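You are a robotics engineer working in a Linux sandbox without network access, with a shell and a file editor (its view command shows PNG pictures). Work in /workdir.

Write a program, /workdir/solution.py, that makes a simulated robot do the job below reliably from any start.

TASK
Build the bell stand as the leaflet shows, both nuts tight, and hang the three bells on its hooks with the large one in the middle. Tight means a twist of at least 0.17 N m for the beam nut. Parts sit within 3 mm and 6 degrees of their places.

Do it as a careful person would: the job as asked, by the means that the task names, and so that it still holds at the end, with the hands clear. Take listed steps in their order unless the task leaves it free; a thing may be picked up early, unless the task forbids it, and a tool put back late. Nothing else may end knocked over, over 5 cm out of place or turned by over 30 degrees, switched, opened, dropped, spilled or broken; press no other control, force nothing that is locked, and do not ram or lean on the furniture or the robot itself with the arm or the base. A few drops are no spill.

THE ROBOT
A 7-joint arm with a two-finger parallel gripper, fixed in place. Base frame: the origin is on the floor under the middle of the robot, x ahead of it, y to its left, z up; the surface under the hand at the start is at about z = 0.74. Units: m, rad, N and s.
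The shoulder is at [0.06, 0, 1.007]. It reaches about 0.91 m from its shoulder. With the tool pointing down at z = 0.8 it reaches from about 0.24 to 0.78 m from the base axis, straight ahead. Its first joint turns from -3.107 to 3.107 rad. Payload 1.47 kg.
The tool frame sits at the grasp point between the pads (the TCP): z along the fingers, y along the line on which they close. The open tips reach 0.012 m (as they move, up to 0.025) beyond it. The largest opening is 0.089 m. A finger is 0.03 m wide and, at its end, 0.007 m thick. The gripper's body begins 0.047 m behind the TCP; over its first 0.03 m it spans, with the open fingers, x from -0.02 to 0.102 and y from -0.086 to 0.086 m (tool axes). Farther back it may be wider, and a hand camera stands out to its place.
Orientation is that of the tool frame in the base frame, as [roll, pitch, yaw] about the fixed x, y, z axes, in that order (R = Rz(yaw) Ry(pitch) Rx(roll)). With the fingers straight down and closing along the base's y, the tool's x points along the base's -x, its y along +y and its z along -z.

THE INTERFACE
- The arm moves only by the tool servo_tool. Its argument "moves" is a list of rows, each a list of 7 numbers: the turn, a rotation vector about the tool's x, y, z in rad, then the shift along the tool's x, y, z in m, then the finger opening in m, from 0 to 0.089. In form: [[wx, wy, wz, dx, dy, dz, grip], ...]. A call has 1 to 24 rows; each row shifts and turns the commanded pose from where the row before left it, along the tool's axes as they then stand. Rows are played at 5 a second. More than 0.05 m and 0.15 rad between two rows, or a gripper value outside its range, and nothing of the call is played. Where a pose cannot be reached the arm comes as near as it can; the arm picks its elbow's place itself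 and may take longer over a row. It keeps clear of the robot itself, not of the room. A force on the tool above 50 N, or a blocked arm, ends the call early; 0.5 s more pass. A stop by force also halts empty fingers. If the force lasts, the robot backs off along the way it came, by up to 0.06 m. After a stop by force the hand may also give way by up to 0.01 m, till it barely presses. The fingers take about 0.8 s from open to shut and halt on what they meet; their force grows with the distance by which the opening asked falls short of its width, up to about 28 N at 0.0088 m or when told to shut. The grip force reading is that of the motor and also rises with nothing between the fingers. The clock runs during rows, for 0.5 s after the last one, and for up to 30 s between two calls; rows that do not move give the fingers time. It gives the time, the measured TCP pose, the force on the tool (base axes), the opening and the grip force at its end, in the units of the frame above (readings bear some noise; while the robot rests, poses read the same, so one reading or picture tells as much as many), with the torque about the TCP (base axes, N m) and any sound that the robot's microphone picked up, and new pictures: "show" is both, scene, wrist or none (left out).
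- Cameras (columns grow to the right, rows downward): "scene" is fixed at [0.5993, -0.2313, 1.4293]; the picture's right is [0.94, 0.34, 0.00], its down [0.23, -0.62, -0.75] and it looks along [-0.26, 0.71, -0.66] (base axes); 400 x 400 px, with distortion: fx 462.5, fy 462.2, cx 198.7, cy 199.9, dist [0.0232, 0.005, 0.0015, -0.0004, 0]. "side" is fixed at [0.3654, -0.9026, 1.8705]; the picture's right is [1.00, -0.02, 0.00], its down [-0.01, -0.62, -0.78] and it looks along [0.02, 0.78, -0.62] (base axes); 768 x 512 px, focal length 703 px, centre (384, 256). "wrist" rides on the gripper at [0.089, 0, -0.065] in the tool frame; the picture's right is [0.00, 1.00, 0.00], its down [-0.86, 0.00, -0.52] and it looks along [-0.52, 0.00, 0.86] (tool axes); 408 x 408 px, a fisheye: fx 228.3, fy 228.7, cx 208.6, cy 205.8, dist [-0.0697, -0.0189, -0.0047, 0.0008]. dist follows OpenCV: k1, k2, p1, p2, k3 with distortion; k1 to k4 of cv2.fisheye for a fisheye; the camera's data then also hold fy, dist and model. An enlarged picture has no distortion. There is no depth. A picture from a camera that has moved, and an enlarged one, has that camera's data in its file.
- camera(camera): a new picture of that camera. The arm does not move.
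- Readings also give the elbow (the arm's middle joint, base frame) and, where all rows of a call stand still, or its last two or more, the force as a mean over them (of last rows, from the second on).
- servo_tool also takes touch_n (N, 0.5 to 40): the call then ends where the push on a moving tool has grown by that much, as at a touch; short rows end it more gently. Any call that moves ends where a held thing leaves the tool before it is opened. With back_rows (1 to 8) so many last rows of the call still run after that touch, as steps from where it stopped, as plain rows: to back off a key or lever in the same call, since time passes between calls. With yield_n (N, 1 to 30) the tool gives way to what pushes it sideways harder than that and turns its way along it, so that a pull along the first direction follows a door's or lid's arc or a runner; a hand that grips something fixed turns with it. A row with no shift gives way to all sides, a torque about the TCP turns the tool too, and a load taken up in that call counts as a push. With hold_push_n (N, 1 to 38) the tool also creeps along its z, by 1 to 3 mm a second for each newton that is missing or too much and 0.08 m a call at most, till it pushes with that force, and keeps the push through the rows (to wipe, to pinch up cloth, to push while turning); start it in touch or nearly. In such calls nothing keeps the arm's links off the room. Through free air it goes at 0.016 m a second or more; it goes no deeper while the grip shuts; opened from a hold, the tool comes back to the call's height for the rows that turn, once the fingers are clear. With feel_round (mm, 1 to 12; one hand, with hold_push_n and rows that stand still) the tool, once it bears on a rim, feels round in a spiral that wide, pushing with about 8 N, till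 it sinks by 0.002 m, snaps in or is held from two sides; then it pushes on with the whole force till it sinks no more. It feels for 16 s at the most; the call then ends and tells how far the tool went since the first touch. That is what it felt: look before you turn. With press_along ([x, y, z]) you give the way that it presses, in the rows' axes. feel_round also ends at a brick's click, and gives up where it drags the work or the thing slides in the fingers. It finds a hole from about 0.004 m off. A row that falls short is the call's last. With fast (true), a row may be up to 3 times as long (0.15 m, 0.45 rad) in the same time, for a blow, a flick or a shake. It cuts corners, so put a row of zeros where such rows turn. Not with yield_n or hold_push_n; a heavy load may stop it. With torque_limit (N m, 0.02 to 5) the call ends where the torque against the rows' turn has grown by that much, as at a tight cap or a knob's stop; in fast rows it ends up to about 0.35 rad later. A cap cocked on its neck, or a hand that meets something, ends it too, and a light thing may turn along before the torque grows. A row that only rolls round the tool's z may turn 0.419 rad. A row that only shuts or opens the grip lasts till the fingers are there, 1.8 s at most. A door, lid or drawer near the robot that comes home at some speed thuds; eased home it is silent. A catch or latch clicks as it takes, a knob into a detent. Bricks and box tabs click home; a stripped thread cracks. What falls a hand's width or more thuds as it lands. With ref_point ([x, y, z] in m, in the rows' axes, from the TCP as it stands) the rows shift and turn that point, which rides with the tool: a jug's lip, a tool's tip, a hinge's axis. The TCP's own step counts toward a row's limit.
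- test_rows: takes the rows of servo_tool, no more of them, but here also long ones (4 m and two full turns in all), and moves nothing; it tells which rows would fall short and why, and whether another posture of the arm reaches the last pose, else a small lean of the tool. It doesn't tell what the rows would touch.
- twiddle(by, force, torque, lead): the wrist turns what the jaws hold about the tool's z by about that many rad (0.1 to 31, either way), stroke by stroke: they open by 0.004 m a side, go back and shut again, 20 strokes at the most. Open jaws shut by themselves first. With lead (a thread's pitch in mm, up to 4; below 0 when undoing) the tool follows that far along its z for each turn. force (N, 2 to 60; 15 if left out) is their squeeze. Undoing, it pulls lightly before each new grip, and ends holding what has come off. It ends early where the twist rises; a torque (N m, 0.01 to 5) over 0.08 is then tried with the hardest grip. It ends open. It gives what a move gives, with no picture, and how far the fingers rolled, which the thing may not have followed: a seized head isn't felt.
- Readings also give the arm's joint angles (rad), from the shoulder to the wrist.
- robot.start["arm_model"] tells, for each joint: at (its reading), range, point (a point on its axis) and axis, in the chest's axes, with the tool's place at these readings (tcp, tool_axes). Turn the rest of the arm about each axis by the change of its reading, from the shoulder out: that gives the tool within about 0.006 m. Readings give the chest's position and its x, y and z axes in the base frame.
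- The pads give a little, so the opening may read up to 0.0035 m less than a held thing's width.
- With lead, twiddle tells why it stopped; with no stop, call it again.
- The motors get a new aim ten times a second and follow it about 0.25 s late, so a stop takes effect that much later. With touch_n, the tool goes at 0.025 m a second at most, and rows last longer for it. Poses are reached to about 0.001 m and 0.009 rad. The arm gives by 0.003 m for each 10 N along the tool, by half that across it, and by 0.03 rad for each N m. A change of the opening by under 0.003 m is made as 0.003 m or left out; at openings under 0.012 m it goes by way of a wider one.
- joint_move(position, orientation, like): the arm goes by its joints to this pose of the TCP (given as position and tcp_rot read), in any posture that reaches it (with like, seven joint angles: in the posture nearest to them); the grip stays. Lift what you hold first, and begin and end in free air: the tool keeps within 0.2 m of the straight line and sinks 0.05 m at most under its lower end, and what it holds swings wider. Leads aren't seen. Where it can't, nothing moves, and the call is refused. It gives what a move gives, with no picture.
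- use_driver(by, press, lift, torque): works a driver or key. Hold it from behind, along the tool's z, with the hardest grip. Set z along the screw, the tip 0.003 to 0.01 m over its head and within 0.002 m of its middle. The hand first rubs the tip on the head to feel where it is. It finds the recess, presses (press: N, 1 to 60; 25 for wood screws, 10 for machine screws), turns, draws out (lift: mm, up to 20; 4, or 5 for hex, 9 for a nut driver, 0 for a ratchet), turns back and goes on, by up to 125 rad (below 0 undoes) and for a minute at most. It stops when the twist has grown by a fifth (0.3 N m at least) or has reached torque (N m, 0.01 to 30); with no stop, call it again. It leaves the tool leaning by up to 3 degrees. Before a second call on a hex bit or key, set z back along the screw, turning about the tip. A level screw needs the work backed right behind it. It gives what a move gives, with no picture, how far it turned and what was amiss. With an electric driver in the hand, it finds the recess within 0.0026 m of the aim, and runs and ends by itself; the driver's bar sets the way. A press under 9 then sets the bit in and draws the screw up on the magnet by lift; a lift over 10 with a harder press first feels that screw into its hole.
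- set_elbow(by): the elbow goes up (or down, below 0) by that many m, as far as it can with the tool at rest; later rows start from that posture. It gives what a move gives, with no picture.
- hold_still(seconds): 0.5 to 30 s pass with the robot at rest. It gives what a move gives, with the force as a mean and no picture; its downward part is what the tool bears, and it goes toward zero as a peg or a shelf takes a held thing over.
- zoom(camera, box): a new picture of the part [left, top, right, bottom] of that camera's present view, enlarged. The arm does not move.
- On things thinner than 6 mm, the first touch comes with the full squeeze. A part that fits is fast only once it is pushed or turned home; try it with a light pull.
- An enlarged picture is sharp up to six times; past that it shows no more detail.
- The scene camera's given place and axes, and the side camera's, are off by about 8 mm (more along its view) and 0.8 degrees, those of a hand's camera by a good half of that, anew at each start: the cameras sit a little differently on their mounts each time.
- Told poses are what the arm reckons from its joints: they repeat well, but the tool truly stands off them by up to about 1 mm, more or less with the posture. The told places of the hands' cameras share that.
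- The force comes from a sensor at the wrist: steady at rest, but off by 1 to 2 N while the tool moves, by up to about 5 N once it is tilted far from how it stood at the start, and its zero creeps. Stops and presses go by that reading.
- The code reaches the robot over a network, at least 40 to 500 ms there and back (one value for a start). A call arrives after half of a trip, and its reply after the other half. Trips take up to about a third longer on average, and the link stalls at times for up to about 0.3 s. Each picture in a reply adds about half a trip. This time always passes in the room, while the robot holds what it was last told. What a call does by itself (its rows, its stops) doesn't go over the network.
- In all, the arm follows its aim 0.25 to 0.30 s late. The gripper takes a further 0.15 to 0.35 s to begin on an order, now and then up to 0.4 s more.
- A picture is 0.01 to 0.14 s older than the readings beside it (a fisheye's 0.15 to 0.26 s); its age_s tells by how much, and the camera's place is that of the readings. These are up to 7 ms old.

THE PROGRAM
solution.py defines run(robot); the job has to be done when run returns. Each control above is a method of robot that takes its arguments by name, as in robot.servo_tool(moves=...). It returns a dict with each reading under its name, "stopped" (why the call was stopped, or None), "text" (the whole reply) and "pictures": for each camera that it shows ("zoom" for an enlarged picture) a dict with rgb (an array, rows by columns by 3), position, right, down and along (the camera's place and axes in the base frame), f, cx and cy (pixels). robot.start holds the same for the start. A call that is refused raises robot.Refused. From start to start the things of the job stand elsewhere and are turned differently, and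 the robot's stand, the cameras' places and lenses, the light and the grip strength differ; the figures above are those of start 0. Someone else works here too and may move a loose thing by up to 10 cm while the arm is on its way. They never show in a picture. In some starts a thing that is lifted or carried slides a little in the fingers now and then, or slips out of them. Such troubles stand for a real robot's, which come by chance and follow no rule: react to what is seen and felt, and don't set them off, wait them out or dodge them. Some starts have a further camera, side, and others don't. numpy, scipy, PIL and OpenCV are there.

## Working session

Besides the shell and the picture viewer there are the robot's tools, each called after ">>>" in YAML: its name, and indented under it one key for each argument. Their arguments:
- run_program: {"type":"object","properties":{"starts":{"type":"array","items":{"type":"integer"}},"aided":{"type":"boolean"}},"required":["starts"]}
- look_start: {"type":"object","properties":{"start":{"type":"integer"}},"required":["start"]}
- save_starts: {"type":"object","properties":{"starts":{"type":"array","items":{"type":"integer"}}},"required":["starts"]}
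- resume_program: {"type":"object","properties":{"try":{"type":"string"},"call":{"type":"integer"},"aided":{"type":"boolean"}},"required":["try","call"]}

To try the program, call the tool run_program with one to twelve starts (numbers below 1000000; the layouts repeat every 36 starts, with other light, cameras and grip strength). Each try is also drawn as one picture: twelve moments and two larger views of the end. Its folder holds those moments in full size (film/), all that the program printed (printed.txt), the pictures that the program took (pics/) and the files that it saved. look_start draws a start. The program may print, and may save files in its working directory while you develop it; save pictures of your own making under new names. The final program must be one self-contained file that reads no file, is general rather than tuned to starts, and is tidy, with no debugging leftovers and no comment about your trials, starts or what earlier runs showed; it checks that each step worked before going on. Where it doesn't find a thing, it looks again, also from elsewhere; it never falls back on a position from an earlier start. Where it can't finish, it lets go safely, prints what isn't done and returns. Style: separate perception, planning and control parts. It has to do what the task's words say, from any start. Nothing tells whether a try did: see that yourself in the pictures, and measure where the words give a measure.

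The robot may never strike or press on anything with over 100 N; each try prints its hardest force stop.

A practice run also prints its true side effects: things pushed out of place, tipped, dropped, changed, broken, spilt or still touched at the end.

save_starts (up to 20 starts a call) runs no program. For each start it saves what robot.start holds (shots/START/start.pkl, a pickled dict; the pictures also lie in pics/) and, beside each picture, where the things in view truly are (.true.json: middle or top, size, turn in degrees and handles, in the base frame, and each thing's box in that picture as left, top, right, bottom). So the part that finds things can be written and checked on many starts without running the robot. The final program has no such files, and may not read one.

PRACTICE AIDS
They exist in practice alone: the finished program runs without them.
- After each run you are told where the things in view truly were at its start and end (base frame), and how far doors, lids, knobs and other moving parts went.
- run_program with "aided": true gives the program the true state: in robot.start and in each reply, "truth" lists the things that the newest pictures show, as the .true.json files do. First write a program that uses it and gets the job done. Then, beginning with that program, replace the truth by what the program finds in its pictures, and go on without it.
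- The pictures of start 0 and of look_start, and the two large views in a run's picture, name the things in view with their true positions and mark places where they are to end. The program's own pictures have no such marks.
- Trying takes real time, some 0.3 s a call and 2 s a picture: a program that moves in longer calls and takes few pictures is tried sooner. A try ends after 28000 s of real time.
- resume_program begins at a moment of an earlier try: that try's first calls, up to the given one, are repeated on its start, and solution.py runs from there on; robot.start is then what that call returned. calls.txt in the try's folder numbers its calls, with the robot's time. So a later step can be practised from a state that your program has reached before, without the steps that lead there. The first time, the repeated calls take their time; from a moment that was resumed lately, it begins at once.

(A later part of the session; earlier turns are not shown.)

```bash
cd /workdir && cat src/40_planning.py | sed -n 1,340p
```

```text
# ======================================================================================
# Planning
# ======================================================================================

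Grasp = namedtuple("Grasp", "grip width opening cost drag")  # grip: the part in the tool frame
Move = namedtuple("Move", "grasp goal seat cost")  # with no seat, the goal is on the table
# Where the shut fingers start, how they go on, and from how high they come down to the start.
Nudge = namedtuple("Nudge", "tool way pressing rise", defaults=[0.0])

BACK_OFF = shift(-0.07 * Z)  # from a grasp to where the hand comes in from and leaves to
LIFT = shift(0.02 * Z)
TRAVEL_ROOM = 15 * MM
# The gap kept from the leaflet and the wall, how much wider than a part the fingers open round it,
# how many moves are compared, and how much the room that they leave counts.
Standard = namedtuple("Standard", "leeway play choices caution")
AS_A_RULE, IN_A_PINCH = Standard(6 * MM, 14 * MM, 4, 1.5), Standard(2 * MM, 6 * MM, 30, 15.0)
CAMERA = np.array([0.089, 0, -0.065])
# From so many degrees of tip a part rights itself when it is let go.
SAFE_TIP = {"pillar": 0, "beam": 36, "nut": 12, "small bell": 24, "large bell": 24}
NUT_OPENING, RING_OPENING = 39 * MM, 40 * MM
NUT_GRIP = shift((fingertip(25 * MM) + 2.5 * MM) * Z) @ spin(np.pi * Y)  # upright, on the tool's axis


def in_steps(postures):
    """The postures after the first, with more between them where a joint has far to go."""
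    longest = np.array([1.2, 1, 1, 1, 1.6, 1.6, 2.4])
    return [posture for a, b in zip(postures, postures[1:])
            for posture in np.linspace(a, b, int((np.abs(b - a) / longest).max()) + 2)[1:]]


def box_gap(points, boxes):
    """The least distance between points and boxes, up to 5 cm; below 0, how deep one is inside."""
    points = points[((points > boxes.min((0, 1)) - 0.05) & (points < boxes.max((0, 1)) + 0.05)).all(1)]
    outside = np.maximum(boxes[:, 0] - points[:, None], points[:, None] - boxes[:, 1])
    gap = np.sqrt((outside.clip(0) ** 2).sum(2).min(initial=0.05 ** 2))
    return gap if gap > 0 else outside.max(2).min()


def table_room(tools, opening, table):
    """For each tool pose, the room to spare between the hand and the table."""
    heights = tools[:, 2, :3] @ hand_points(opening)[:128].T + tools[:, 2, 3:] - table
    return np.minimum(heights[:, :16].min(1) - 1 * MM, heights[:, 96:].min(1) - 5 * MM)


MAP_CELL, MAP_HALF = 5 * MM, 220
MAP = np.moveaxis(np.mgrid[-MAP_HALF:MAP_HALF + 1, -MAP_HALF:MAP_HALF + 1, :1][..., 0], 0, -1) * MAP_CELL


def map_cells(points):
    """The indices of points in a map of the table."""
    cells = np.round(points[..., :2] / MAP_CELL).astype(int).clip(-MAP_HALF, MAP_HALF) + MAP_HALF
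    return cells[..., 0], cells[..., 1]


class Room:
    """How much room the robot and its load have, beyond the least gap that each thing needs."""

    def __init__(self, scene, arm, without=None, leeway=AS_A_RULE.leeway):
        self.arm, self.leeway = arm, leeway
        self.table, self.leaflet = scene.table, leaflet_solid(scene.leaflet)
        self.leaflet_pose, self.wall, self.ground = scene.leaflet, inverse(scene.wall)[0], scene.ground
        self.stand, self.loose = (
            cKDTree(np.vstack([part.points for part in group if part is not without] + [-Z]))
            for group in (scene.stand(), scene.loose()))

    def heights(self):
        """A map of how high things stand over the table."""
        local = apply(inverse(self.leaflet_pose), MAP)
        under = (np.abs(local[..., 1]) < LEAFLET_WIDTH / 2) & (local[..., 0] < LEAFLET_DEPTH)
        heights = under * np.clip(local[..., 0] / LEAFLET_LEAN, 0, 1) * LEAFLET_HEIGHT
        points = np.vstack([self.stand.data, self.loose.data])
        np.maximum.at(heights, map_cells(points), points[:, 2] - self.table)
        return np.where(MAP @ self.wall[:3] + self.wall[3] > 0, 1.0, heights)

    def inland(self):
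        """A map of how far the table is known to reach round each point."""
        return 0.02 - self.ground.distance(MAP + self.table * Z)

    def free_map(self):
        free = (self.inland > 0) & (self.heights < 1 * MM)
        inside, outside = (cv2.distanceTransform(np.uint8(mask), cv2.DIST_L2, 5) for mask in (free, ~free))
        return (inside - outside) * MAP_CELL

    def free_round(self, points):
        """How far the bare table reaches round each point; below 0, how far off it is."""
        return self.free_map[map_cells(points)]

    def fixtures(self, points, radii=0.0):
        to_wall = -(points @ self.wall[:3] + self.wall[3])
        return (np.minimum(self.leaflet.distance(points), to_wall) - radii).min() - self.leeway

    def for_load(self, points, seating=False):
        trees = [self.loose] if seating else [self.loose, self.stand]
        gap = min(tree.query(points, distance_upper_bound=0.05)[0].min() for tree in trees)
        return min(gap - 4 * MM, self.fixtures(points))

    def along(self, tools, joints, opening, load=None, seating=False, least=-2 * MM):
        """The least room at some tool poses, or the first that is under least.

        The load is points in the tool frame.
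        """
        room = table_room(tools, opening, self.table).min()
        if room < least:
            return room
        room, boxes = 0.03, hand_boxes(opening)
        spheres, radii = self.arm.links(joints)
        for tool, centres in zip(tools, spheres):
            room = min(room, self.fixtures(apply(tool, hand_points(opening))),
                       self.fixtures(centres, radii), (centres[:, 2] - radii).min() - self.table)
            for tree, gap in ((self.stand, 1 * MM), (self.loose, 3 * MM)):
                room = min(room, box_gap(apply(inverse(tool), tree.data), boxes) - gap,
                           (tree.query(centres, distance_upper_bound=0.12)[0] - radii).min() - gap)
            if load is not None:
                room = min(room, self.for_load(apply(tool, load), seating))
            if room < least:
                break
        return room

    def through(self, stops, opening, load=None, seating=False):
        """The least room on straight ways through some tool poses; below 0 if out of reach."""
        tools = np.array(list(straight_way(stops, 15 * MM, 0.12)))
        joints, strain = self.arm.solve(tools)
        if not np.isfinite(strain).all() or np.abs(np.diff(joints, axis=0)).max(initial=0) > 0.5:
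            return -1.0
        return self.along(tools, joints, opening, load, seating)


def pad_on(point, bearing, lean, width, depth, aside=0.0):
    """The tool with a point between its pads, so deep behind their tips and aside along x."""
    return hand_pose(point, bearing, lean) @ shift([-aside, 0, depth - fingertip(width)])


def standing_grasps(part):
    """(tool, width, cost, drag) for a part that stands on its foot."""
    kind, yaw = part.kind, azimuth(part.pose[:3, 0])
    all_round, both_ways = np.arange(0, 360, 15) * DEG, (yaw, yaw + np.pi)
    if kind == "pillar":
        head = apply(part.pose, 0.101 * Z)
        for bearing, lean in itertools.product(all_round, np.array([0, 15, 30, 45, 60]) * DEG):
            yield pad_on(head, bearing, lean, 19 * MM, 25 * MM), 19 * MM, 2 * lean, False
    elif kind == "nut":
        for bearing in all_round:
            yield hand_pose(part.pose[:3, 3], bearing) @ shift(-NUT_GRIP[:3, 3]), 25 * MM, 0, False
        for bearing, lean in itertools.product(all_round, np.array([25, 45]) * DEG):
            tool = hand_pose(part.pose[:3, 3], bearing, lean)
            yield rest_tips(tool, 25 * MM, part.bottom), 25 * MM, 2, False
    elif kind in BELLS:
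        ring, depth = apply(part.pose, RING_HEIGHT[kind] * Z), (14 if kind == BELLS[0] else 10) * MM
        for bearing, lean in itertools.product(both_ways, np.array([-20, -10, 10, 20, 35]) * DEG):
            tool = pad_on(ring, bearing + np.pi / 2, lean, 26 * MM, depth, 2 * MM * np.sign(lean))
            yield tool, 26 * MM, 2 * abs(lean), False
    elif kind == "beam":
        for bearing, lean in itertools.product(both_ways, np.array([0, 15, 30, 45, 55]) * DEG):
            tool = rest_tips(hand_pose(part.pose[:3, 3], bearing, lean), 4 * MM, part.pose[2, 3] + 10.5 * MM)
            yield tool, 4 * MM, 3 * lean, False
            for x in (-85 * MM, 85 * MM):
                tool = hand_pose(apply(part.pose, x * X), bearing, lean)
                yield rest_tips(tool, 18 * MM, part.bottom), 18 * MM, 1 + lean, True
            for x in (-HOOK_SPACING, 0, HOOK_SPACING):
                tool = hand_pose(apply(part.pose, [x, -35 * MM, 0]), bearing + np.pi / 2, lean)
                tool = rest_tips(tool, 5 * MM, part.bottom)
                if box_gap(apply(inverse(tool), part.points), hand_boxes(0.02)) > 4 * MM:  # off the crest
                    yield tool, 5 * MM, 2 + lean + 10 * abs(x), True


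def rest_tips(tool, width, floor):
    """Shift a tool so that its pads are over where its TCP was, their tips just above a floor."""
    tips = np.array([(x, 0, fingertip(width)) for x in (-15 * MM, 15 * MM)]) @ tool[:3, :3].T
    low = tips[tips[:, 2].argmin()]
    anchor = tips.mean(0) + min(1, 2.5 * np.hypot(*tool[:2, 2])) * (low - tips.mean(0))
    return shift([-anchor[0], -anchor[1], floor + 1.5 * MM - tool[2, 3] - low[2]]) @ tool


def between_pads(points, tool, width, rim=0.0):
    """The tool's y of those points that the pads would close on, leaving out a rim of the pads."""
    x, y, z = apply(inverse(tool), points).T
    return y[(np.abs(x) < 15 * MM - rim) & (np.abs(y) < OPEN / 2) & (z < fingertip(width) - rim)]


WAISTS = {"pillar": [(0, 45, 21), (0, 68, 19), (0, 22, 21), (0, 95, 19)],  # y, z and width
          "beam": [(-22, 3, 5)], "nut": [(0, 11, 25)],
          "small bell": [(0, 18, 29)], "large bell": [(0, 22, 38)]}


def lying_grasps(part):
    """(tool, width, cost, drag) for a part on its side: across a waist or a hook, or end to end."""
    axis, points = part.pose[:3, 2], part.points
    toward_foot = azimuth(-axis)
    for rank, (y, z, width) in enumerate(np.array(WAISTS[part.kind]) * MM):
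        waist, tip = apply(part.pose, [0, y, z]), fingertip(width)
        floor = max(part.bottom, waist[2] - width / 2 - 3 * MM)
        for way, lean in itertools.product((0, np.pi), np.array([-30, -15, 0, 15, 30, 45, 60]) * DEG):
            tool = rest_tips(hand_pose(waist, toward_foot + way, lean), width, floor)
            corners = apply(inverse(part.pose) @ tool, [(x * MM, 0, tip) for x in (-15, 15)])
            if tool[:3, 2] @ axis < -0.1 and part.kind != "beam":  # keep the fingertips off its foot
                tool = shift(max(2 * MM - corners[:, 2].min(), 0) * unit(axis * (1, 1, 0))) @ tool
            for along in np.outer([0, 3, 6, 9], MM * unit(axis * (1, 1, 0))):  # and off its flare
                moved = shift(along) @ tool
                if (apply(inverse(moved), [waist, waist + 5.5 * MM * axis])[:, 2].min() < tip - 2 * MM
                        and np.ptp(between_pads(points, moved, width, -1 * MM)) < width + 4 * MM):
                    yield moved, width + 2 * MM * along.any(), 1.5 * rank + abs(lean), False
                    break
    if part.kind == "nut":
        for way, skew, lean in itertools.product((-90, 90), (0, -20, 20), (0, 20, 35, 50)):
            tool = hand_pose(part.centre, toward_foot + (way + skew) * DEG, lean * DEG)
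            yield rest_tips(tool, 34 * MM, part.bottom), 34 * MM, 2 + (lean + 4 * abs(skew)) * DEG, True


def rough_grasps(part, step=15, leans=(-32, -18, 0, 20, 40, 55, 68), depth=4 * MM, drags=(False, True)):
    """(tool, width, cost, drag) round the middle of a part from any side, to get it into the open."""
    points, middle = part.points, apply(part.pose, part.shape.points.mean(0))
    bearings, leans = np.arange(0, 360, step) * DEG, np.array(leans) * DEG
    for bearing, lean, rise in itertools.product(bearings, leans, (0, 12 * MM)):
        tool = hand_pose(middle + depth * np.sin(lean) * heading(bearing), bearing, lean)
        lowered = rest_tips(tool, 0.03, part.bottom + rise)
        whole, inner = (between_pads(points, lowered, 0.03, rim) for rim in (0, 3 * MM))
        if len(inner) and np.ptp(inner) > (width := np.ptp(whole)) - 2 * MM and width < 0.07:
            tool = rest_tips(tool @ shift((whole.min() + width / 2) * Y), width, part.bottom + rise)
            yield from ((tool, width, 60 * width + abs(lean) + drag, drag) for drag in drags)


def fine_grasps(part):
    """Shallow grasps at closely spaced angles, to drag a part from where there is hardly any room."""
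    return rough_grasps(part, 2, (-25, -10, 10, 30, 45, 53, 59, 64), -2 * MM, [True])


def leverage(part, way):
    """The spots at which a part can be pushed one way, and what share of the push its points follow.

    The beam can also be swung round by an end.
    """
    local = part.shape.points[::3]
    yield part.points.mean(0), np.ones((len(local), 1))
    if part.kind == "beam" and abs(part.pose[:3, 0] @ way) < 0.6:
        for end in (-1, 1):
            yield apply(part.pose, end * 90 * MM * X), (end * local[:, :1] + 50 * MM) / (140 * MM)


def pushes(part, spot, way):
    """Nudges with a fingertip behind a spot of a part, the hand upright, leaning or on its side."""
    points, ahead, boxes = part.points[::3], unit(way), hand_boxes(0.0)
    tips = box_corners(boxes[[0, 5]]).reshape(-1, 3)
    tips = tips[tips[:, 2] > fingertip(0) - 1 * MM]
    low, high = (bound(boxes[[0, 1, 5, 6]], axis=(0, 1)) for bound in (np.min, np.max))
    attitudes = [spin(lean * DEG * Y) for lean in (0, -30, 30, 45, 60)]
    attitudes += [spin(lean * DEG * Y) @ spin(roll * DEG * Z) for lean in (35, 55) for roll in (90, -90)]
    for turn, attitude, rise in itertools.product(range(0, 360, 30), attitudes, (0, 12 * MM)):
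        tool = hand_pose(spot, azimuth(way) + turn * DEG) @ attitude
        corners = apply(tool, tips)
        lowest = corners[corners[:, 2] < corners[:, 2].min() + 1 * MM].mean(0)
        tool = shift([*(spot - lowest)[:2], part.bottom + rise + 3 * MM - lowest[2]]) @ tool
        swept = apply(inverse(tool), points + np.arange(60, 0, -3)[:, None, None] * MM * ahead)
        gaps = np.maximum(low - swept, swept - high).max(2).min(1)
        behind = 60 * MM - 3 * MM * np.argmax(gaps < 3 * MM) + 3 * MM
        tool = shift(-behind * ahead) @ tool
        if gaps.min() < -2 * MM and box_gap(apply(inverse(tool), points), boxes) > 2 * MM:
            yield Nudge(tool, way + 3 * MM * ahead, False)


def rolls(part, way):
    """Nudges that roll a lying part under the fingertips, which it crosses at half their speed."""
    distance, axis = np.linalg.norm(way), part.pose[:3, 2]
    if part.upright or distance > 0.021 or abs(axis @ way) > 0.1 * distance:
        return
    for along, turn in itertools.product(np.array([0, -0.3, 0.3]) * part.shape.radius, (0, np.pi)):
        tool = hand_pose(part.centre + along * axis - (distance - 11 * MM) * unit(way), azimuth(way) + turn)
        under = np.abs(apply(inverse(tool), part.points)[:, :2]) < (15 * MM, 7 * MM)
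        tool[2, 3] = part.points[under.all(1), 2].max(initial=0) + fingertip(0) + 3 * MM
        yield Nudge(tool, 2 * way, True)


class Planner:
    """Finds the moves that bring a part to its seat, and ways for the arm between them."""

    def __init__(self, scene, arm):
        self.scene, self.arm = scene, arm
        self.attempt = None  # the tool pose that is being tried
        self.shunned = deque(maxlen=8)  # the latest of those that led nowhere
        self.standard = AS_A_RULE
        self.random = np.random.default_rng(0)

    def room(self, without=None):
        return Room(self.scene, self.arm, without, self.standard.leeway)

    def ask_less(self):
        """Allow smaller gaps, or else what has failed before. Returns whether that allows more."""
        if self.standard is AS_A_RULE:
            self.standard = IN_A_PINCH
            return True
        self.standard, more = AS_A_RULE, bool(self.shunned)
        self.shunned.clear()
        return more

    def shun_attempt(self):
        if self.attempt is not None:
            self.shunned.append(self.attempt)
        self.attempt = None

    def solve(self, tools):
        """Postures and costs for tool poses. One failure makes a pose dearer, two rule it out."""
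        postures, strains = self.arm.solve(tools)
        failures = [sum(near(shunned, tool, 0.02, 20 * DEG) for shunned in self.shunned) for tool in tools]
        return postures, strains + np.take([0, 1.5, np.inf], np.array(failures, int), mode="clip")

    def next_move(self, parts, seats, joints):
        """The part to take next and the first move of its shortest route to a seat, or None.

        Parts near the stand are taken sooner, which clears the way for the others.
        """
        def effort(part, move):
            return move.cost + 10 * np.linalg.norm(part.centre - self.scene.first("base").centre)

        for count in (1, 2, 3):
            found = []
            for part in parts:
                fitting = [seat for seat in seats if seat.kind == part.kind]
                if move := self.route(part, self.grasps(part, joints), fitting, count, self.room(part)):
                    found.append((part, move))
            if found:
                return min(found, key=lambda entry: effort(*entry))
        for part in parts:
            families = [None, rough_grasps] + [fine_grasps] * (self.standard is IN_A_PINCH)
            grasps = [grasp for family in families for grasp in self.grasps(part, joints, family)]
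            if move := self.route(part, grasps, [], 3, self.room(part)):
                return part, move
        return None

    def onward(self, grasp, seats, direct):
        """The best move for the held part as it lies in the hand; if not direct, to the table."""
        part, room = self.scene.held, self.room()
        for count, ahead in [(1, seats)] * direct + [(2, seats), (3, seats), (2, []), (3, [])]:
            move = self.route(part, [grasp], ahead, count, room)
            if move:
                return move
        raise Trouble(f"no place was found for the {part.kind}")

    def grasps(self, part, joints=None, family=None):
```

```bash
cd /workdir && cat src/40_planning.py | sed -n 340,670p
```

```text
    def grasps(self, part, joints=None, family=None):
        """The grasps on a part that are in reach, the easiest first."""
        options = list((family or (standing_grasps if part.upright else lying_grasps))(part))
        postures, strains = self.solve([option[0] for option in options])
        if joints is not None:
            strains += 0.4 * np.abs(postures - joints).max(1)
        play = self.standard.play
        grasps = [Grasp(inverse(tool) @ part.pose, width, round(width + play, 3), cost + strain, drag)
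                  for (tool, width, cost, drag), strain in zip(options, strains) if strain < np.inf]
        return sorted(grasps, key=lambda grasp: grasp.cost)

    def route(self, part, grasps, seats, count, room, any_will_do=False):
        """The first move of a route of so many moves to one of the seats, or None."""
        moves, (wanted, looks_ahead) = [], (1, 6) if any_will_do else (self.standard.choices, 60)
        for grasp in grasps:
            if len(moves) == wanted or looks_ahead <= 0 or any(move.cost < grasp.cost for move in moves):
                break
            if count == 1:
                options = self.seat_moves(part, grasp, seats, room)
                if not options:
                    continue
            elif (rest := self.rest_for(part, grasp, count == 2, not seats)) is None:
                continue
            spare = 0.03 if part is self.scene.held else self.pick_room(part, grasp, room)
            if spare < 0:
                continue
            for move in (options if count == 1 else self.table_moves(part, grasp, rest, room))[:30]:
                least = min(spare, self.place_room(part, move, room))
                if least < 0:
                    continue
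                cost = move.cost + self.standard.caution * max(1 - least / (12 * MM), 0)
                if count > 1 and seats:
                    there, looks_ahead = Part(part.kind, self.at_rest(move.goal)), looks_ahead - 1
                    later = self.route(there, self.grasps(there), seats, count - 1, room, True)
                    if later is None and looks_ahead > 0:
                        continue
                    if later is None:
                        break
                    cost += later.cost
                moves.append(move._replace(cost=cost))
                break
        return min(moves, key=lambda move: move.cost, default=None)

    def at_rest(self, pose):
        """Where a part settles that is let go on the table."""
        if pose[2, 2] < np.cos(40 * DEG):
            return pose
        return frame(tipped(pose, 0)[:3, :3], [*pose[:2, 3], self.scene.table])

    def ranked(self, grasp, goals, seats, costs):
        """Moves to those goals that are in reach, the cheapest first."""
        costs = grasp.cost + np.array(costs) + self.solve(np.array(goals) @ inverse(grasp.grip))[1]
        return [Move(grasp, goals[k], seats[k], costs[k]) for k in np.argsort(costs) if costs[k] < np.inf]

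    def seat_moves(self, part, grasp, seats, room):
        """Moves to the seats, in each way that the part fits them."""
        coaxial = (grasp.grip[2, 2] < -np.cos(4 * DEG) and np.linalg.norm(grasp.grip[:2, 3]) < 3 * MM
                   and grasp.width > 23 * MM)
        from_above, by_crest = grasp.grip[2, 2] < -np.cos(52 * DEG), abs(grasp.grip[1, 1]) > 0.9
        suits = {"nut": coaxial, "pillar": from_above, "beam": by_crest}.get(part.kind, True)
        if grasp.drag or not suits or not seats:
            return []
        turns = np.arange(0, 360, 15 if part.kind in ("pillar", "nut") else 180) * DEG
        options = [(self.scene.seat_pose(seat) @ spin(turn * Z), seat) for seat in seats for turn in turns]
        goals, seats = zip(*options)
        costs = [self.hook_cost(goal, room) if part.kind == "beam" else 0.0 for goal in goals]
        return self.ranked(grasp, goals, seats, costs)

    def hook_cost(self, beam, room):
        """How hard it will be to get at the hooks of a beam that is put on this way round."""
        stops = [hand_pose(apply(beam, ring + x * X), azimuth(beam[:3, 1]) + way, lean)
                 for x in (-HOOK_SPACING, HOOK_SPACING) for way, lean in ((0, 0.2), (np.pi, -0.2))
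                 for ring in RING_PATH[[0, -1]]]
        strains = self.arm.solve(stops)[1]
        cramped = [room.fixtures(apply(stop, hand_points(0.04))) < 0.02 for stop in stops]
        worst = (strains + 3 * np.array(cramped)).reshape(2, 2, 2).max(2).min(1).max()
        return 2 * min(worst, 10) + 0.5 * (beam[:3, 1] @ self.scene.leaflet[:3, 0] < 0)

    def rest_for(self, part, grasp, stand_up, anyhow):
        """The pose over the origin in which a grasp can set a part down, or None.

        If that has to be done anyhow, it may stay askew or be let go a little above the table.
        """
        start, as_it_is = part.pose, [part.tip]
        if part.tip > 170 * DEG and part is not self.scene.held:  # on its head, it has to be laid down
            tool = start @ inverse(grasp.grip)
            start, as_it_is = spin(-np.sign(tool[2, 0]) * 20 * DEG * tool[:3, 1]) @ start, []
        if grasp.drag:
            tips = as_it_is if part.upright or not stand_up else []
        elif stand_up or part.upright:
            tips = np.arange(0, SAFE_TIP[part.kind] + 1, 12) * DEG
        else:
            tips = [part.shape.tips[1]] + as_it_is * anyhow
        for tip in tips:
            rest = Part(part.kind, tipped(start, tip))
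            pose = shift([*-rest.centre[:2], self.scene.table - rest.bottom]) @ rest.pose
            lack = -min(table_room((pose @ inverse(grasp.grip))[None], opening, self.scene.table)[0]
                        for opening in (round(grasp.width, 3), grasp.opening))
            if lack < 0.03 * anyhow:
                return shift(max(lack + 0.1 * MM, 0) * Z) @ pose
        return None

    def table_moves(self, part, grasp, rest, room):
        """Moves that set a part down on the bare table: for each turn, to a few spots."""
        steps = np.arange(-14, 15) * 0.025
        spots = part.centre * (1, 1, 0) + np.array(list(itertools.product(steps, steps, [0])))
        spots = spots[room.free_round(spots) > 0.02]
        reach = np.linalg.norm((spots - self.arm.shoulder)[:, :2], axis=1)
        spot_costs = (np.linalg.norm((spots - part.centre)[:, :2], axis=1) * (8 if grasp.drag else 3)
                      + 15 * np.maximum(np.abs(reach - 0.53) - 0.11, 0))
        rested = Part(part.kind, rest)
        askew = min(abs(rested.tip - tip) for tip in part.shape.tips[:2])
        rest_cost = (askew > 2 * DEG) * (1 + 2 * askew) + 100 * (rested.bottom - self.scene.table)
        goals, costs = [], []
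        for turn in (np.arange(-60, 61, 15) if grasp.drag else np.arange(-180, 180, 30)) * DEG:
            turned = spin(turn * Z) @ rest
            free = room.free_round(spots[:, None] + apply(turned, part.shape.points[::12])).min(1)
            total = np.where(free > 0.014, spot_costs + 2.5 * np.maximum(1 - free / 0.07, 0), np.inf)
            for _ in range(4):
                if total.min(initial=np.inf) < np.inf:
                    best = total.argmin()
                    goals.append(shift(spots[best]) @ turned)
                    costs.append(total[best] + rest_cost + 0.15 * abs(turn))
                    total += 1.5 * (np.linalg.norm(spots - spots[best], axis=1) < 0.1)
                    total[best] = np.inf
        return self.ranked(grasp, goals, [None] * len(goals), costs) if goals else []

    def pick_room(self, part, grasp, room):
        """The least room while the hand comes in to a grasp and lifts the part."""
        if box_gap(apply(grasp.grip, part.shape.points), hand_boxes(grasp.opening)) < 1 * MM:
            return -1.0
        tool = part.pose @ inverse(grasp.grip)
        return room.through([tool @ BACK_OFF, tool] + ([] if grasp.drag else [LIFT @ tool]), grasp.opening)

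    def way_to_goal(self, part, move):
        """The tool's poses on the last stretch of a move."""
        tool = move.goal @ inverse(move.grasp.grip)
        if move.grasp.drag:
            start = shift(1 * MM * Z) @ part.pose @ inverse(move.grasp.grip)
            return [start, shift((start[2, 3] - tool[2, 3]) * Z) @ tool, tool]
        if move.seat:
            return [shift(offset) @ tool for offset in self.scene.way_in(move.seat)]
        return [LIFT @ tool, tool]

    def place_room(self, part, move, room):
        """The least room while the part goes to its goal and the hand leaves it."""
        grasp, stops = move.grasp, self.way_to_goal(part, move)
        load = apply(grasp.grip, part.shape.points[::3])
        width, least = round(grasp.width, 3), np.inf
        if grasp.drag:  # the part may touch something where it starts
            share = min(0.03 / (np.linalg.norm(stops[1][:3, 3] - stops[0][:3, 3]) + 1e-6), 1)
            start, stops[0] = stops[0], blend(*stops[:2], share)
            least = room.through([start, stops[0]], width)
        least = min(least, room.through(stops, width, load, move.seat is not None))
        if least >= 0:
            least = min(least, room.through([stops[-1], stops[-1] @ BACK_OFF], grasp.opening))
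        return least

    def shoves(self, part, room):
        """(spot, way) for the pushes that bring a part into the open or nearer, the best first."""
        def ease(points):
            reach = np.linalg.norm((points - self.arm.shoulder)[:, :2], axis=1).min()
            return min(room.free_round(points).mean(), 0.08) - max(reach - 0.7, 0)

        points, options = part.points[::3] + 5 * MM * Z, []
        least = min(room.for_load(points), 0) - 1 * MM
        for way in map(heading, azimuth(part.pose[:3, 2]) + np.arange(0, 360, 30) * DEG):
            for spot, shares in leverage(part, way):
                for distance in np.arange(1, 10) * 10 * MM:
                    moved = points + shares * distance * way
                    if room.for_load(moved) < least:
                        break
                    if (gain := ease(moved) - ease(points)) > 2 * MM:
                        options.append((gain - 0.1 * distance, spot, distance * way))
        return [option[1:] for option in sorted(options, key=lambda option: -option[0])]

    def nudge(self, part):
        """How the shut fingers can bring a part further into the open, or None."""
        room, with_part = self.room(part), self.room()
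        for spot, way in self.shoves(part, room):
            nudges = [*pushes(part, spot, way), *rolls(part, way)]
            ends = [shift(share * nudge.way) @ nudge.tool for share in (0, 1) for nudge in nudges]
            postures, strains = self.solve(ends) if nudges else ([], np.zeros(0))
            costs = strains.reshape(2, -1).sum(0)
            for k in np.argsort(costs)[:np.isfinite(costs).sum()]:
                start, end = stops = np.array(ends[k::len(nudges)])
                if room.along(stops, postures[k::len(nudges)], 0.0) < 0:
                    continue
                for rise in (np.ptp(part.points[:, 2]), 0):
                    above = shift(rise * Z) @ start
                    if (room.through([above @ BACK_OFF, above, start, end], 0.0) > 0
                            and with_part.through([above @ BACK_OFF, above, start], 0.0) > -1.5 * MM):
                        return nudges[k]._replace(rise=rise)
        return None

    def grasp_in_seat(self, part, joints):
        """The tool's pose round the ring of a hanging bell, or in line with a nut on its rod."""
        room = self.room(part)
        grasps = [grasp for grasp in self.grasps(part, joints)
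                  if part.kind in BELLS or grasp.grip[2, 2] < -np.cos(2 * DEG)]
        for least, grasp in itertools.product((0, -2 * MM), grasps):
            if self.pick_room(part, grasp, room) > least:
                return part.pose @ inverse(grasp.grip)
        raise Trouble(f"the {part.seat.name} is out of reach")

    def viewpoints(self, point, distance, joints):
        """Poses high over the table from which the camera looks at a point, the nearest first."""
        scene, room = self.scene, self.room()
        sight = spin(-22 * DEG * Y)[:3, 2]
        tools = np.array([hand_pose(point, bearing * DEG, lean * DEG) @ shift(-distance * sight - CAMERA)
                          for bearing in range(0, 360, 30) for lean in (-12, 5, 22, 40)])
        sights = tools[:, :3, :3] @ sight
        too_low = np.clip(0.15 - table_room(tools, OPEN, scene.table), 0, None)
        tools[:, :3, 3] += sights * (too_low / sights[:, 2])[:, None]
        postures, strains = self.arm.solve(tools)
        costs = strains + np.abs(postures - joints).max(1)
        return [tools[k] for k in np.argsort(costs) if costs[k] < np.inf
                and all(room.along(tools[[k]], postures[[k]], opening) >= TRAVEL_ROOM
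                        for opening in (OPEN, OPEN / 2, 0.0))
                and not room.leaflet.hides(apply(tools[k], CAMERA), point[None])[0]]

    def load(self):
        scene = self.scene
        return apply(scene.grip, scene.held.shape.points[::3]) if scene.held else None

    def low_way(self, start, goal, opening):
        """Tool poses that carry the load low over the table and well inside its edge, or None.

        The hand has made its turn before the last third of the way, where it may have to rise.
        """
        scene, room, load = self.scene, self.room(), self.load()
        (first, last), strains = self.arm.solve([start, goal])
        if not np.isfinite(strains).all():
            return None
        shares = np.linspace(0, 1, 40)
        tools = self.arm.forward(first + np.outer(np.minimum(1.5 * shares, 1), last - first))[0]
        centre = apply(scene.grip, scene.held.shape.centre)
        tools[:, :3, 3] = -tools[:, :3, :3] @ centre
        cloud = np.array([apply(tool, np.vstack([load, hand_points(opening)])) for tool in tools])
        foot = cloud[:, :len(load), 2].min(1)
        wrists = tools[:, :3, 3] - 0.22 * tools[:, :3, 2] - self.arm.shoulder
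        relief = cv2.dilate(1.07 * room.heights, cv2.getStructuringElement(cv2.MORPH_ELLIPSE, (7, 7)))
        a, b = apply(start, centre), apply(goal, centre)

        def course(vias):
            route = np.column_stack([np.interp(3 * shares, range(4), [a[k], *vias[:, k], b[k]])
                                     for k in range(3)])
            needs = (relief[map_cells(cloud + route[:, None])] - cloud[..., 2]).max(1)
            route[:, 2] = scene.table + 12 * MM + maximum_filter1d(needs, 3)
            return np.vstack([a, route, b])

        def risk(vias):
            route = course(vias)
            steps, route = np.linalg.norm(np.diff(route, axis=0), axis=1) + 1 * MM, route[1:-1]
            fall = route[:, 2] + foot - scene.table
            edge = np.clip(1 - room.inland[map_cells(route)] / 0.1, 0, None)
            cramped = np.clip(1 - room.free_round(route) / 0.05, 0, None)
            beyond = np.clip(np.abs(np.linalg.norm(route + wrists, axis=1) - 0.49) - 0.19, 0, None)
            return (steps[1:] + steps[:-1]) @ (1 + fall / 0.02 * (1 + 2 * edge + cramped) + 200 * beyond)

        random, vias, options = np.random.default_rng(0), np.linspace(a, b, 4)[1:3], []
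        for spread in (0.0, 0.12, 0.06, 0.03):
            tries = vias + spread * random.normal(size=(100 if spread else 1, 2, 3))
            vias = min([vias, *tries], key=risk)
            options.insert(0, vias)
        for vias in options:
            stops = [start]
            for point, tool in zip(course(vias)[1:-1], tools):
                if not near(stops[-1], shift(point) @ tool, 12 * MM, 0.07):
                    stops.append(shift(point) @ tool)
            stops.append(goal)
            if min(room.through(stops[:2], opening), room.through(stops[1:], opening, load)) > -1 * MM:
                return stops[1:]
        return None

    def escapes(self, joints):
        """Chains of postures that lead from one up and away from the table."""
        tool = self.arm.forward(joints[None])[0][0]
        inward, raised = unit((self.arm.shoulder - tool[:3, 3]) * (1, 1, 0)), []
        for rise in (0.06, 0.12, 0.18):
            postures, strains = self.arm.solve([shift(rise * (Z + slope * inward)) @ tool
                                                for slope in (0, 0.4, 0.8, -0.4)])
            raised += list(postures[strains < np.inf][:1])
        home = self.arm.home_near(joints)
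        chains = [[]] + [[posture] for posture in raised] + [[(joints + home) / 2], [home]]
        return chains + [[posture, home] for posture in raised[-1:]]

    def wriggle(self, joints, is_clear):
        """A chain of postures out of a tight place, by the highest of some random steps that is clear."""
        random, arm, chain = self.random, self.arm, [joints]
        while len(chain) < 8 and not is_clear([chain[-1], arm.home_near(joints)]):
            steps = random.normal(size=(60, 7)) * random.uniform(0.03, 0.25, (60, 1)) * (arm.HIGH > 1)
            tries = np.clip(chain[-1] + steps, arm.LOW, arm.HIGH)
            tries = tries[np.argsort(-table_room(arm.forward(tries)[0], OPEN, self.scene.table))]
            chain.append(next((posture for posture in tries if is_clear([chain[-1], posture])), chain[-1]))
        return chain + [arm.home_near(joints)]

    def path(self, joints, tool, opening):
        """The postures through which joint moves take the tool clear to a pose."""
        postures, strains = self.arm.solve([tool])
        if strains[0] == np.inf:
            raise NoWay("a pose is out of reach")
        room, load, goal = self.room(), self.load(), postures[0]

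        def room_at(postures, least=-1.0):
            tools = self.arm.forward(postures)[0]
            sinks = tools[:, 2, 3].min() < tools[[0, -1], 2, 3].min() - 0.03
            return -1.0 if sinks else room.along(tools, postures, opening, load, least=least)

        @functools.lru_cache(None)
        def room_between(a, b):
            count = int(np.abs(np.subtract(a, b)) @ (30, 35, 15, 25, 12, 12, 6)) + 2
            return room_at(np.linspace(a, b, count), min(most, 0))

        def is_clear(stops, need=3 * MM):
            return all(room_between(tuple(a), tuple(b)) >= min(need, most) for a, b in zip(stops, stops[1:]))

        most = min(room_at(joints[None]), room_at(goal[None])) - 2 * MM
        options = sorted(([joints, *out, *back[::-1], goal]
                          for out, back in itertools.product(self.escapes(joints), self.escapes(goal))),
                         key=lambda stops: np.abs(np.diff(stops, axis=0)).sum() + len(stops))
        for need, stops in itertools.product([TRAVEL_ROOM, 8 * MM, 3 * MM], options):
            if is_clear(stops, need):
                return in_steps(stops)
        stops = self.wriggle(joints, is_clear) + self.wriggle(goal, is_clear)[::-1]
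        if not is_clear(stops):
            raise NoWay("no clear path was found")
        return in_steps(stops)
```

>>> run_program:
  starts: [134,135,136,137,138,139,140,141,142,143]
  aided: false

```text
start 134: the program ran to its end; ended at 1444 s after 431 calls; force stops 0; side effects: none; picture: runs/048_start134/film.png
truly, at the start (base frame, m): bell stand base middle [0.335, 0.404, 0.813], turned 132.0 degrees; hook beam middle [0.182, 0.657, 0.762], turned -113.0 degrees; brass pillar middle [0.068, 0.443, 0.792], turned 78.0 degrees; brass pillar middle [-0.087, 0.619, 0.792], turned 82.0 degrees; small bell middle [0.347, 0.167, 0.77], turned -93.0 degrees; large bell middle [0.458, 0.07, 0.775], turned 165.0 degrees; small bell middle [0.328, 0.26, 0.77], turned -87.0 degrees; beam nut middle [0.233, 0.32, 0.752], turned -28.0 degrees; beam nut middle [0.097, 0.488, 0.752], turned 144.0 degrees; bell stand leaflet middle [0.463, 0.522, 0.873], turned -44.0 degrees
truly, at the end (base frame, m): bell stand base middle [0.335, 0.404, 0.813], turned 131.0 degrees; hook beam middle [0.323, 0.394, 0.89], turned -49.0 degrees; brass pillar middle [0.397, 0.332, 0.816], turned 74.0 degrees; brass pillar middle [0.272, 0.475, 0.816], turned -103.0 degrees; small bell middle [0.351, 0.345, 0.847], turned -48.0 degrees; large bell middle [0.315, 0.387, 0.842], turned 132.0 degrees; small bell middle [0.279, 0.428, 0.847], turned -49.0 degrees; beam nut middle [0.397, 0.333, 0.894], turned 101.0 degrees; beam nut middle [0.272, 0.476, 0.894], turned 138.0 degrees; bell stand leaflet middle [0.463, 0.522, 0.873], turned -44.0 degrees
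Setback: the fingers missed the beam.
Setback: the second nut is not tight yet.
The stand is built and the bells hang.

start 135: the program ran to its end; ended at 1061 s after 412 calls; force stops 0; side effects: none; picture: runs/048_start135/film.png
truly, at the start (base frame, m): bell stand base middle [0.395, 0.152, 0.813], turned -180.0 degrees; hook beam middle [0.562, 0.585, 0.762], turned 4.0 degrees; brass pillar middle [0.421, 0.357, 0.792], turned -101.0 degrees; brass pillar middle [0.379, 0.612, 0.792], turned 14.0 degrees; small bell middle [0.331, -0.032, 0.77], turned -91.0 degrees; large bell middle [0.411, 0.03, 0.775], turned -104.0 degrees; small bell middle [0.493, -0.02, 0.77], turned 152.0 degrees; beam nut middle [0.497, 0.295, 0.752], turned -25.0 degrees; beam nut middle [0.494, 0.466, 0.752], turned 84.0 degrees
truly, at the end (base frame, m): bell stand base middle [0.395, 0.152, 0.813], turned -180.0 degrees; hook beam middle [0.395, 0.136, 0.89], turned 0.0 degrees; brass pillar middle [0.489, 0.152, 0.816], turned -86.0 degrees; brass pillar middle [0.3, 0.151, 0.816], turned -152.0 degrees; small bell middle [0.34, 0.126, 0.847], turned -180.0 degrees; large bell middle [0.395, 0.126, 0.842], turned 180.0 degrees; small bell middle [0.45, 0.126, 0.847], turned 180.0 degrees; beam nut middle [0.3, 0.151, 0.894], turned 126.0 degrees; beam nut middle [0.49, 0.152, 0.894], turned -92.0 degrees; bell stand leaflet middle [0.64, 0.113, 0.873], turned -91.0 degrees
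Setback: the fingers missed the large bell.
The stand is built and the bells hang.

start 136: the program ran to its end; ended at 1173 s after 532 calls; force stops 0; side effects: none; picture: runs/048_start136/film.png
truly, at the start (base frame, m): bell stand base middle [0.392, 0.454, 0.813], turned -42.0 degrees; hook beam middle [0.193, 0.724, 0.762], turned 133.0 degrees; brass pillar middle [0.256, 0.578, 0.792], turned -101.0 degrees; brass pillar middle [0.339, 0.39, 0.792], turned -53.0 degrees; small bell middle [0.221, 0.474, 0.77], turned 155.0 degrees; large bell middle [0.467, 0.213, 0.775], turned -54.0 degrees; small bell middle [0.24, 0.384, 0.77], turned 40.0 degrees; beam nut middle [0.145, 0.518, 0.752], turned 145.0 degrees; beam nut middle [0.178, 0.603, 0.752], turned -83.0 degrees
truly, at the end (base frame, m): bell stand base middle [0.392, 0.454, 0.813], turned -42.0 degrees; hook beam middle [0.38, 0.442, 0.89], turned -42.0 degrees; brass pillar middle [0.321, 0.518, 0.816], turned -113.0 degrees; brass pillar middle [0.462, 0.39, 0.816], turned 25.0 degrees; small bell middle [0.332, 0.471, 0.847], turned 138.0 degrees; large bell middle [0.373, 0.434, 0.842], turned -43.0 degrees; small bell middle [0.414, 0.397, 0.847], turned -42.0 degrees; beam nut middle [0.321, 0.518, 0.894], turned 31.0 degrees; beam nut middle [0.462, 0.39, 0.894], turned 178.0 degrees; bell stand leaflet middle [0.601, 0.504, 0.873], turned -40.0 degrees
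Setback: the arm stopped: stopped in row 2: the held thing left the tool; the commanded pose is now the measured one.
Setback: the fingers missed the nut.
Setback: the arm stopped: stopped in row 6: the held thing left the tool; the commanded pose is now the measured one.
The stand is built and the bells hang.

start 137: the program ran to its end; ended at 1086 s after 487 calls; force stops 0; side effects: none; picture: runs/048_start137/film.png
truly, at the start (base frame, m): bell stand base middle [0.28, 0.602, 0.813], turned -41.0 degrees; hook beam middle [0.084, 0.77, 0.762], turned -65.0 degrees; brass pillar middle [0.13, 0.61, 0.792], turned 63.0 degrees; brass pillar middle [0.084, 0.539, 0.792], turned 56.0 degrees; small bell middle [0.325, 0.37, 0.77], turned -5.0 degrees; large bell middle [0.206, 0.494, 0.775], turned -175.0 degrees; small bell middle [0.466, 0.434, 0.77], turned -172.0 degrees; beam nut middle [0.028, 0.693, 0.752], turned -130.0 degrees; beam nut middle [0.038, 0.62, 0.752], turned -75.0 degrees; bell stand leaflet middle [0.46, 0.664, 0.873], turned -45.0 degrees
truly, at the end (base frame, m): bell stand base middle [0.28, 0.602, 0.813], turned -41.0 degrees; hook beam middle [0.27, 0.589, 0.89], turned -41.0 degrees; brass pillar middle [0.352, 0.539, 0.816], turned -23.0 degrees; brass pillar middle [0.209, 0.664, 0.816], turned 135.0 degrees; small bell middle [0.305, 0.545, 0.847], turned -41.0 degrees; large bell middle [0.263, 0.581, 0.842], turned 139.0 degrees; small bell middle [0.222, 0.617, 0.847], turned 139.0 degrees; beam nut middle [0.352, 0.539, 0.894], turned 66.0 degrees; beam nut middle [0.208, 0.664, 0.894], turned -48.0 degrees; bell stand leaflet middle [0.46, 0.664, 0.873], turned -45.0 degrees
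Setback: the arm stopped: the held thing left the tool; the commanded pose is now the measured one.
The stand is built and the bells hang.

start 138: the program ran to its end; ended at 1018 s after 389 calls; force stops 0; side effects: none; picture: runs/048_start138/film.png
truly, at the start (base frame, m): bell stand base middle [0.522, 0.111, 0.813], turned 97.0 degrees; hook beam middle [0.62, 0.376, 0.762], turned 5.0 degrees; brass pillar middle [0.335, 0.51, 0.792], turned -176.0 degrees; brass pillar middle [0.355, 0.122, 0.792], turned -167.0 degrees; small bell middle [0.353, -0.022, 0.77], turned 158.0 degrees; large bell middle [0.403, -0.147, 0.775], turned 77.0 degrees; small bell middle [0.394, 0.052, 0.77], turned -97.0 degrees; beam nut middle [0.468, 0.426, 0.752], turned -113.0 degrees; beam nut middle [0.392, 0.291, 0.752], turned 18.0 degrees
truly, at the end (base frame, m): bell stand base middle [0.522, 0.111, 0.813], turned 96.0 degrees; hook beam middle [0.506, 0.108, 0.89], turned -84.0 degrees; brass pillar middle [0.511, 0.205, 0.816], turned 144.0 degrees; brass pillar middle [0.532, 0.017, 0.816], turned 50.0 degrees; small bell middle [0.49, 0.162, 0.847], turned 96.0 degrees; large bell middle [0.496, 0.107, 0.842], turned 97.0 degrees; small bell middle [0.502, 0.053, 0.847], turned -84.0 degrees; beam nut middle [0.511, 0.205, 0.894], turned 33.0 degrees; beam nut middle [0.533, 0.017, 0.894], turned -71.0 degrees; bell stand leaflet middle [0.701, 0.052, 0.873], turned -90.0 degrees
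The stand is built and the bells hang.

start 139: the program ran to its end; ended at 1719 s after 650 calls; force stops 0; side effects: none; picture: runs/048_start139/film.png
truly, at the start (base frame, m): bell stand base middle [0.287, 0.466, 0.813], turned -40.0 degrees; hook beam middle [0.104, 0.79, 0.762], turned -139.0 degrees; brass pillar middle [0.007, 0.488, 0.792], turned 161.0 degrees; brass pillar middle [0.169, 0.692, 0.792], turned -90.0 degrees; small bell middle [0.43, 0.131, 0.77], turned 139.0 degrees; large bell middle [0.09, 0.414, 0.775], turned 76.0 degrees; small bell middle [0.323, 0.298, 0.77], turned 69.0 degrees; beam nut middle [-0.026, 0.562, 0.752], turned -123.0 degrees; beam nut middle [0.128, 0.475, 0.752], turned 103.0 degrees; bell stand leaflet middle [0.448, 0.533, 0.873], turned -45.0 degrees
truly, at the end (base frame, m): bell stand base middle [0.286, 0.465, 0.813], turned -40.0 degrees; hook beam middle [0.276, 0.452, 0.89], turned -40.0 degrees; brass pillar middle [0.359, 0.404, 0.816], turned -120.0 degrees; brass pillar middle [0.214, 0.526, 0.816], turned 139.0 degrees; small bell middle [0.227, 0.48, 0.847], turned 140.0 degrees; large bell middle [0.269, 0.444, 0.842], turned 140.0 degrees; small bell middle [0.311, 0.409, 0.847], turned -40.0 degrees; beam nut middle [0.214, 0.526, 0.894], turned 102.0 degrees; beam nut middle [0.359, 0.404, 0.894], turned -15.0 degrees; bell stand leaflet middle [0.448, 0.533, 0.873], turned -45.0 degrees
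truly, parts that move: light switch rocker turns from -7 (shut) to 7 (open) degrees: 7 at the start, 7 to 7 on the way, 7 at the end
Setback: the arm stopped: stopped in row 3: the held thing left the tool; the commanded pose is now the measured one.
The stand is built and the bells hang.

start 140: the program ran to its end; ended at 1011 s after 440 calls; force stops 0; side effects: none; picture: runs/048_start140/film.png
truly, at the start (base frame, m): bell stand base middle [0.28, 0.512, 0.813], turned -41.0 degrees; hook beam middle [0.134, 0.815, 0.762], turned -144.0 degrees; brass pillar middle [0.128, 0.45, 0.792], turned 42.0 degrees; brass pillar middle [0.118, 0.653, 0.792], turned -91.0 degrees; small bell middle [0.524, 0.239, 0.77], turned 177.0 degrees; large bell middle [0.339, 0.241, 0.775], turned -9.0 degrees; small bell middle [0.263, 0.342, 0.77], turned 114.0 degrees; beam nut middle [0.07, 0.506, 0.752], turned -124.0 degrees; beam nut middle [0.209, 0.443, 0.752], turned -111.0 degrees; bell stand leaflet middle [0.451, 0.599, 0.873], turned -45.0 degrees
truly, at the end (base frame, m): bell stand base middle [0.28, 0.511, 0.813], turned -41.0 degrees; hook beam middle [0.269, 0.499, 0.89], turned -41.0 degrees; brass pillar middle [0.351, 0.449, 0.816], turned 2.0 degrees; brass pillar middle [0.208, 0.573, 0.816], turned -86.0 degrees; small bell middle [0.302, 0.454, 0.847], turned 139.0 degrees; large bell middle [0.261, 0.49, 0.842], turned -41.0 degrees; small bell middle [0.22, 0.527, 0.847], turned 139.0 degrees; beam nut middle [0.208, 0.574, 0.894], turned 29.0 degrees; beam nut middle [0.351, 0.449, 0.894], turned 167.0 degrees; bell stand leaflet middle [0.451, 0.599, 0.873], turned -45.0 degrees
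Setback: the fingers missed the nut.
The stand is built and the bells hang.

start 141: the program ran to its end; ended at 1122 s after 464 calls; force stops 0; side effects: none; picture: runs/048_start141/film.png
truly, at the start (base frame, m): bell stand base middle [0.432, 0.294, 0.813], turned -44.0 degrees; hook beam middle [0.259, 0.523, 0.762], turned -42.0 degrees; brass pillar middle [0.334, 0.591, 0.792], turned -6.0 degrees; brass pillar middle [0.168, 0.375, 0.792], turned -119.0 degrees; small bell middle [0.542, 0.134, 0.77], turned 143.0 degrees; large bell middle [0.346, 0.16, 0.775], turned 81.0 degrees; small bell middle [0.533, 0.001, 0.77], turned 103.0 degrees; beam nut middle [0.317, 0.273, 0.752], turned 25.0 degrees; beam nut middle [0.174, 0.458, 0.752], turned 87.0 degrees; bell stand leaflet middle [0.614, 0.34, 0.873], turned -44.0 degrees
truly, at the end (base frame, m): bell stand base middle [0.432, 0.294, 0.813], turned -44.0 degrees; hook beam middle [0.421, 0.282, 0.89], turned -44.0 degrees; brass pillar middle [0.499, 0.227, 0.816], turned -20.0 degrees; brass pillar middle [0.363, 0.359, 0.816], turned -104.0 degrees; small bell middle [0.453, 0.236, 0.847], turned 136.0 degrees; large bell middle [0.413, 0.274, 0.842], turned 136.0 degrees; small bell middle [0.374, 0.313, 0.847], turned 136.0 degrees; beam nut middle [0.5, 0.227, 0.894], turned 122.0 degrees; beam nut middle [0.363, 0.36, 0.894], turned -165.0 degrees; bell stand leaflet middle [0.614, 0.34, 0.873], turned -44.0 degrees
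Setback: the fingers missed the nut.
The stand is built and the bells hang.

start 142: the program ran to its end; ended at 1111 s after 440 calls; force stops 0; side effects: none; picture: runs/048_start142/film.png
truly, at the start (base frame, m): bell stand base middle [0.293, 0.53, 0.813], turned -47.0 degrees; hook beam middle [0.038, 0.736, 0.762], turned -33.0 degrees; brass pillar middle [0.129, 0.484, 0.792], turned -54.0 degrees; brass pillar middle [0.057, 0.573, 0.792], turned -110.0 degrees; small bell middle [0.44, 0.399, 0.77], turned 145.0 degrees; large bell middle [0.335, 0.343, 0.775], turned -7.0 degrees; small bell middle [0.238, 0.418, 0.77], turned -83.0 degrees; beam nut middle [-0.01, 0.637, 0.752], turned -30.0 degrees; beam nut middle [0.273, 0.821, 0.752], turned 62.0 degrees; bell stand leaflet middle [0.448, 0.604, 0.873], turned -45.0 degrees
truly, at the end (base frame, m): bell stand base middle [0.293, 0.53, 0.813], turned -47.0 degrees; hook beam middle [0.282, 0.519, 0.89], turned -47.0 degrees; brass pillar middle [0.358, 0.46, 0.816], turned -145.0 degrees; brass pillar middle [0.228, 0.599, 0.816], turned -172.0 degrees; small bell middle [0.313, 0.473, 0.847], turned 133.0 degrees; large bell middle [0.275, 0.513, 0.842], turned -47.0 degrees; small bell middle [0.238, 0.553, 0.847], turned -47.0 degrees; beam nut middle [0.358, 0.46, 0.894], turned 145.0 degrees; beam nut middle [0.228, 0.599, 0.894], turned -151.0 degrees; bell stand leaflet middle [0.448, 0.604, 0.873], turned -45.0 degrees
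The stand is built and the bells hang.

start 143: the program ran to its end; ended at 1183 s after 444 calls; force stops 0; side effects: none; picture: runs/048_start143/film.png
truly, at the start (base frame, m): bell stand base middle [0.321, 0.367, 0.813], turned -99.0 degrees; hook beam middle [0.283, 0.713, 0.762], turned -163.0 degrees; brass pillar middle [0.135, 0.441, 0.792], turned 8.0 degrees; brass pillar middle [0.123, 0.548, 0.792], turned 174.0 degrees; small bell middle [0.612, 0.201, 0.77], turned -113.0 degrees; large bell middle [0.472, 0.176, 0.775], turned -131.0 degrees; small bell middle [0.495, 0.284, 0.77], turned -40.0 degrees; beam nut middle [0.224, 0.569, 0.752], turned -128.0 degrees; beam nut middle [0.04, 0.587, 0.752], turned -73.0 degrees; bell stand leaflet middle [0.558, 0.484, 0.873], turned -44.0 degrees
truly, at the end (base frame, m): bell stand base middle [0.321, 0.367, 0.813], turned -100.0 degrees; hook beam middle [0.305, 0.371, 0.89], turned -100.0 degrees; brass pillar middle [0.305, 0.274, 0.816], turned 55.0 degrees; brass pillar middle [0.337, 0.461, 0.816], turned 49.0 degrees; small bell middle [0.287, 0.318, 0.847], turned -100.0 degrees; large bell middle [0.295, 0.372, 0.842], turned -100.0 degrees; small bell middle [0.305, 0.427, 0.847], turned 80.0 degrees; beam nut middle [0.306, 0.273, 0.894], turned -59.0 degrees; beam nut middle [0.337, 0.461, 0.894], turned -91.0 degrees; bell stand leaflet middle [0.558, 0.484, 0.873], turned -44.0 degrees
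The stand is built and the bells hang.
```

```bash
cd /workdir; ls runs/048_start134; head -5 runs/048_start134/calls.txt | cut -c1-300; grep -n twiddle runs/048_start134/calls.txt | cut -c1-330
```

```text
calls.txt
film
film.png
pics
printed.txt
solution.py
1 1.1 s servo_tool
2 3.3 s joint_move
3 5.6 s joint_move
4 6.8 s hold_still
5 7.0 s camera
228:228 405.3 s twiddle
229:229 466.6 s twiddle
230:230 491.8 s twiddle
232:232 541.3 s twiddle
233:233 563.5 s twiddle
299:299 724.2 s twiddle
300:300 785.5 s twiddle
301:301 810.0 s twiddle
303:303 858.6 s twiddle
304:304 874.8 s twiddle
306:306 924.0 s twiddle
307:307 939.4 s twiddle
309:309 997.3 s twiddle
310:310 1012.7 s twiddle
312:312 1061.3 s twiddle
313:313 1068.2 s twiddle
315:315 1114.1 s twiddle
316:316 1138.6 s twiddle
327:327 1165.5 s twiddle
329:329 1213.8 s twiddle
330:330 1238.2 s twiddle
332:332 1296.2 s twiddle
333:333 1310.1 s twiddle
```

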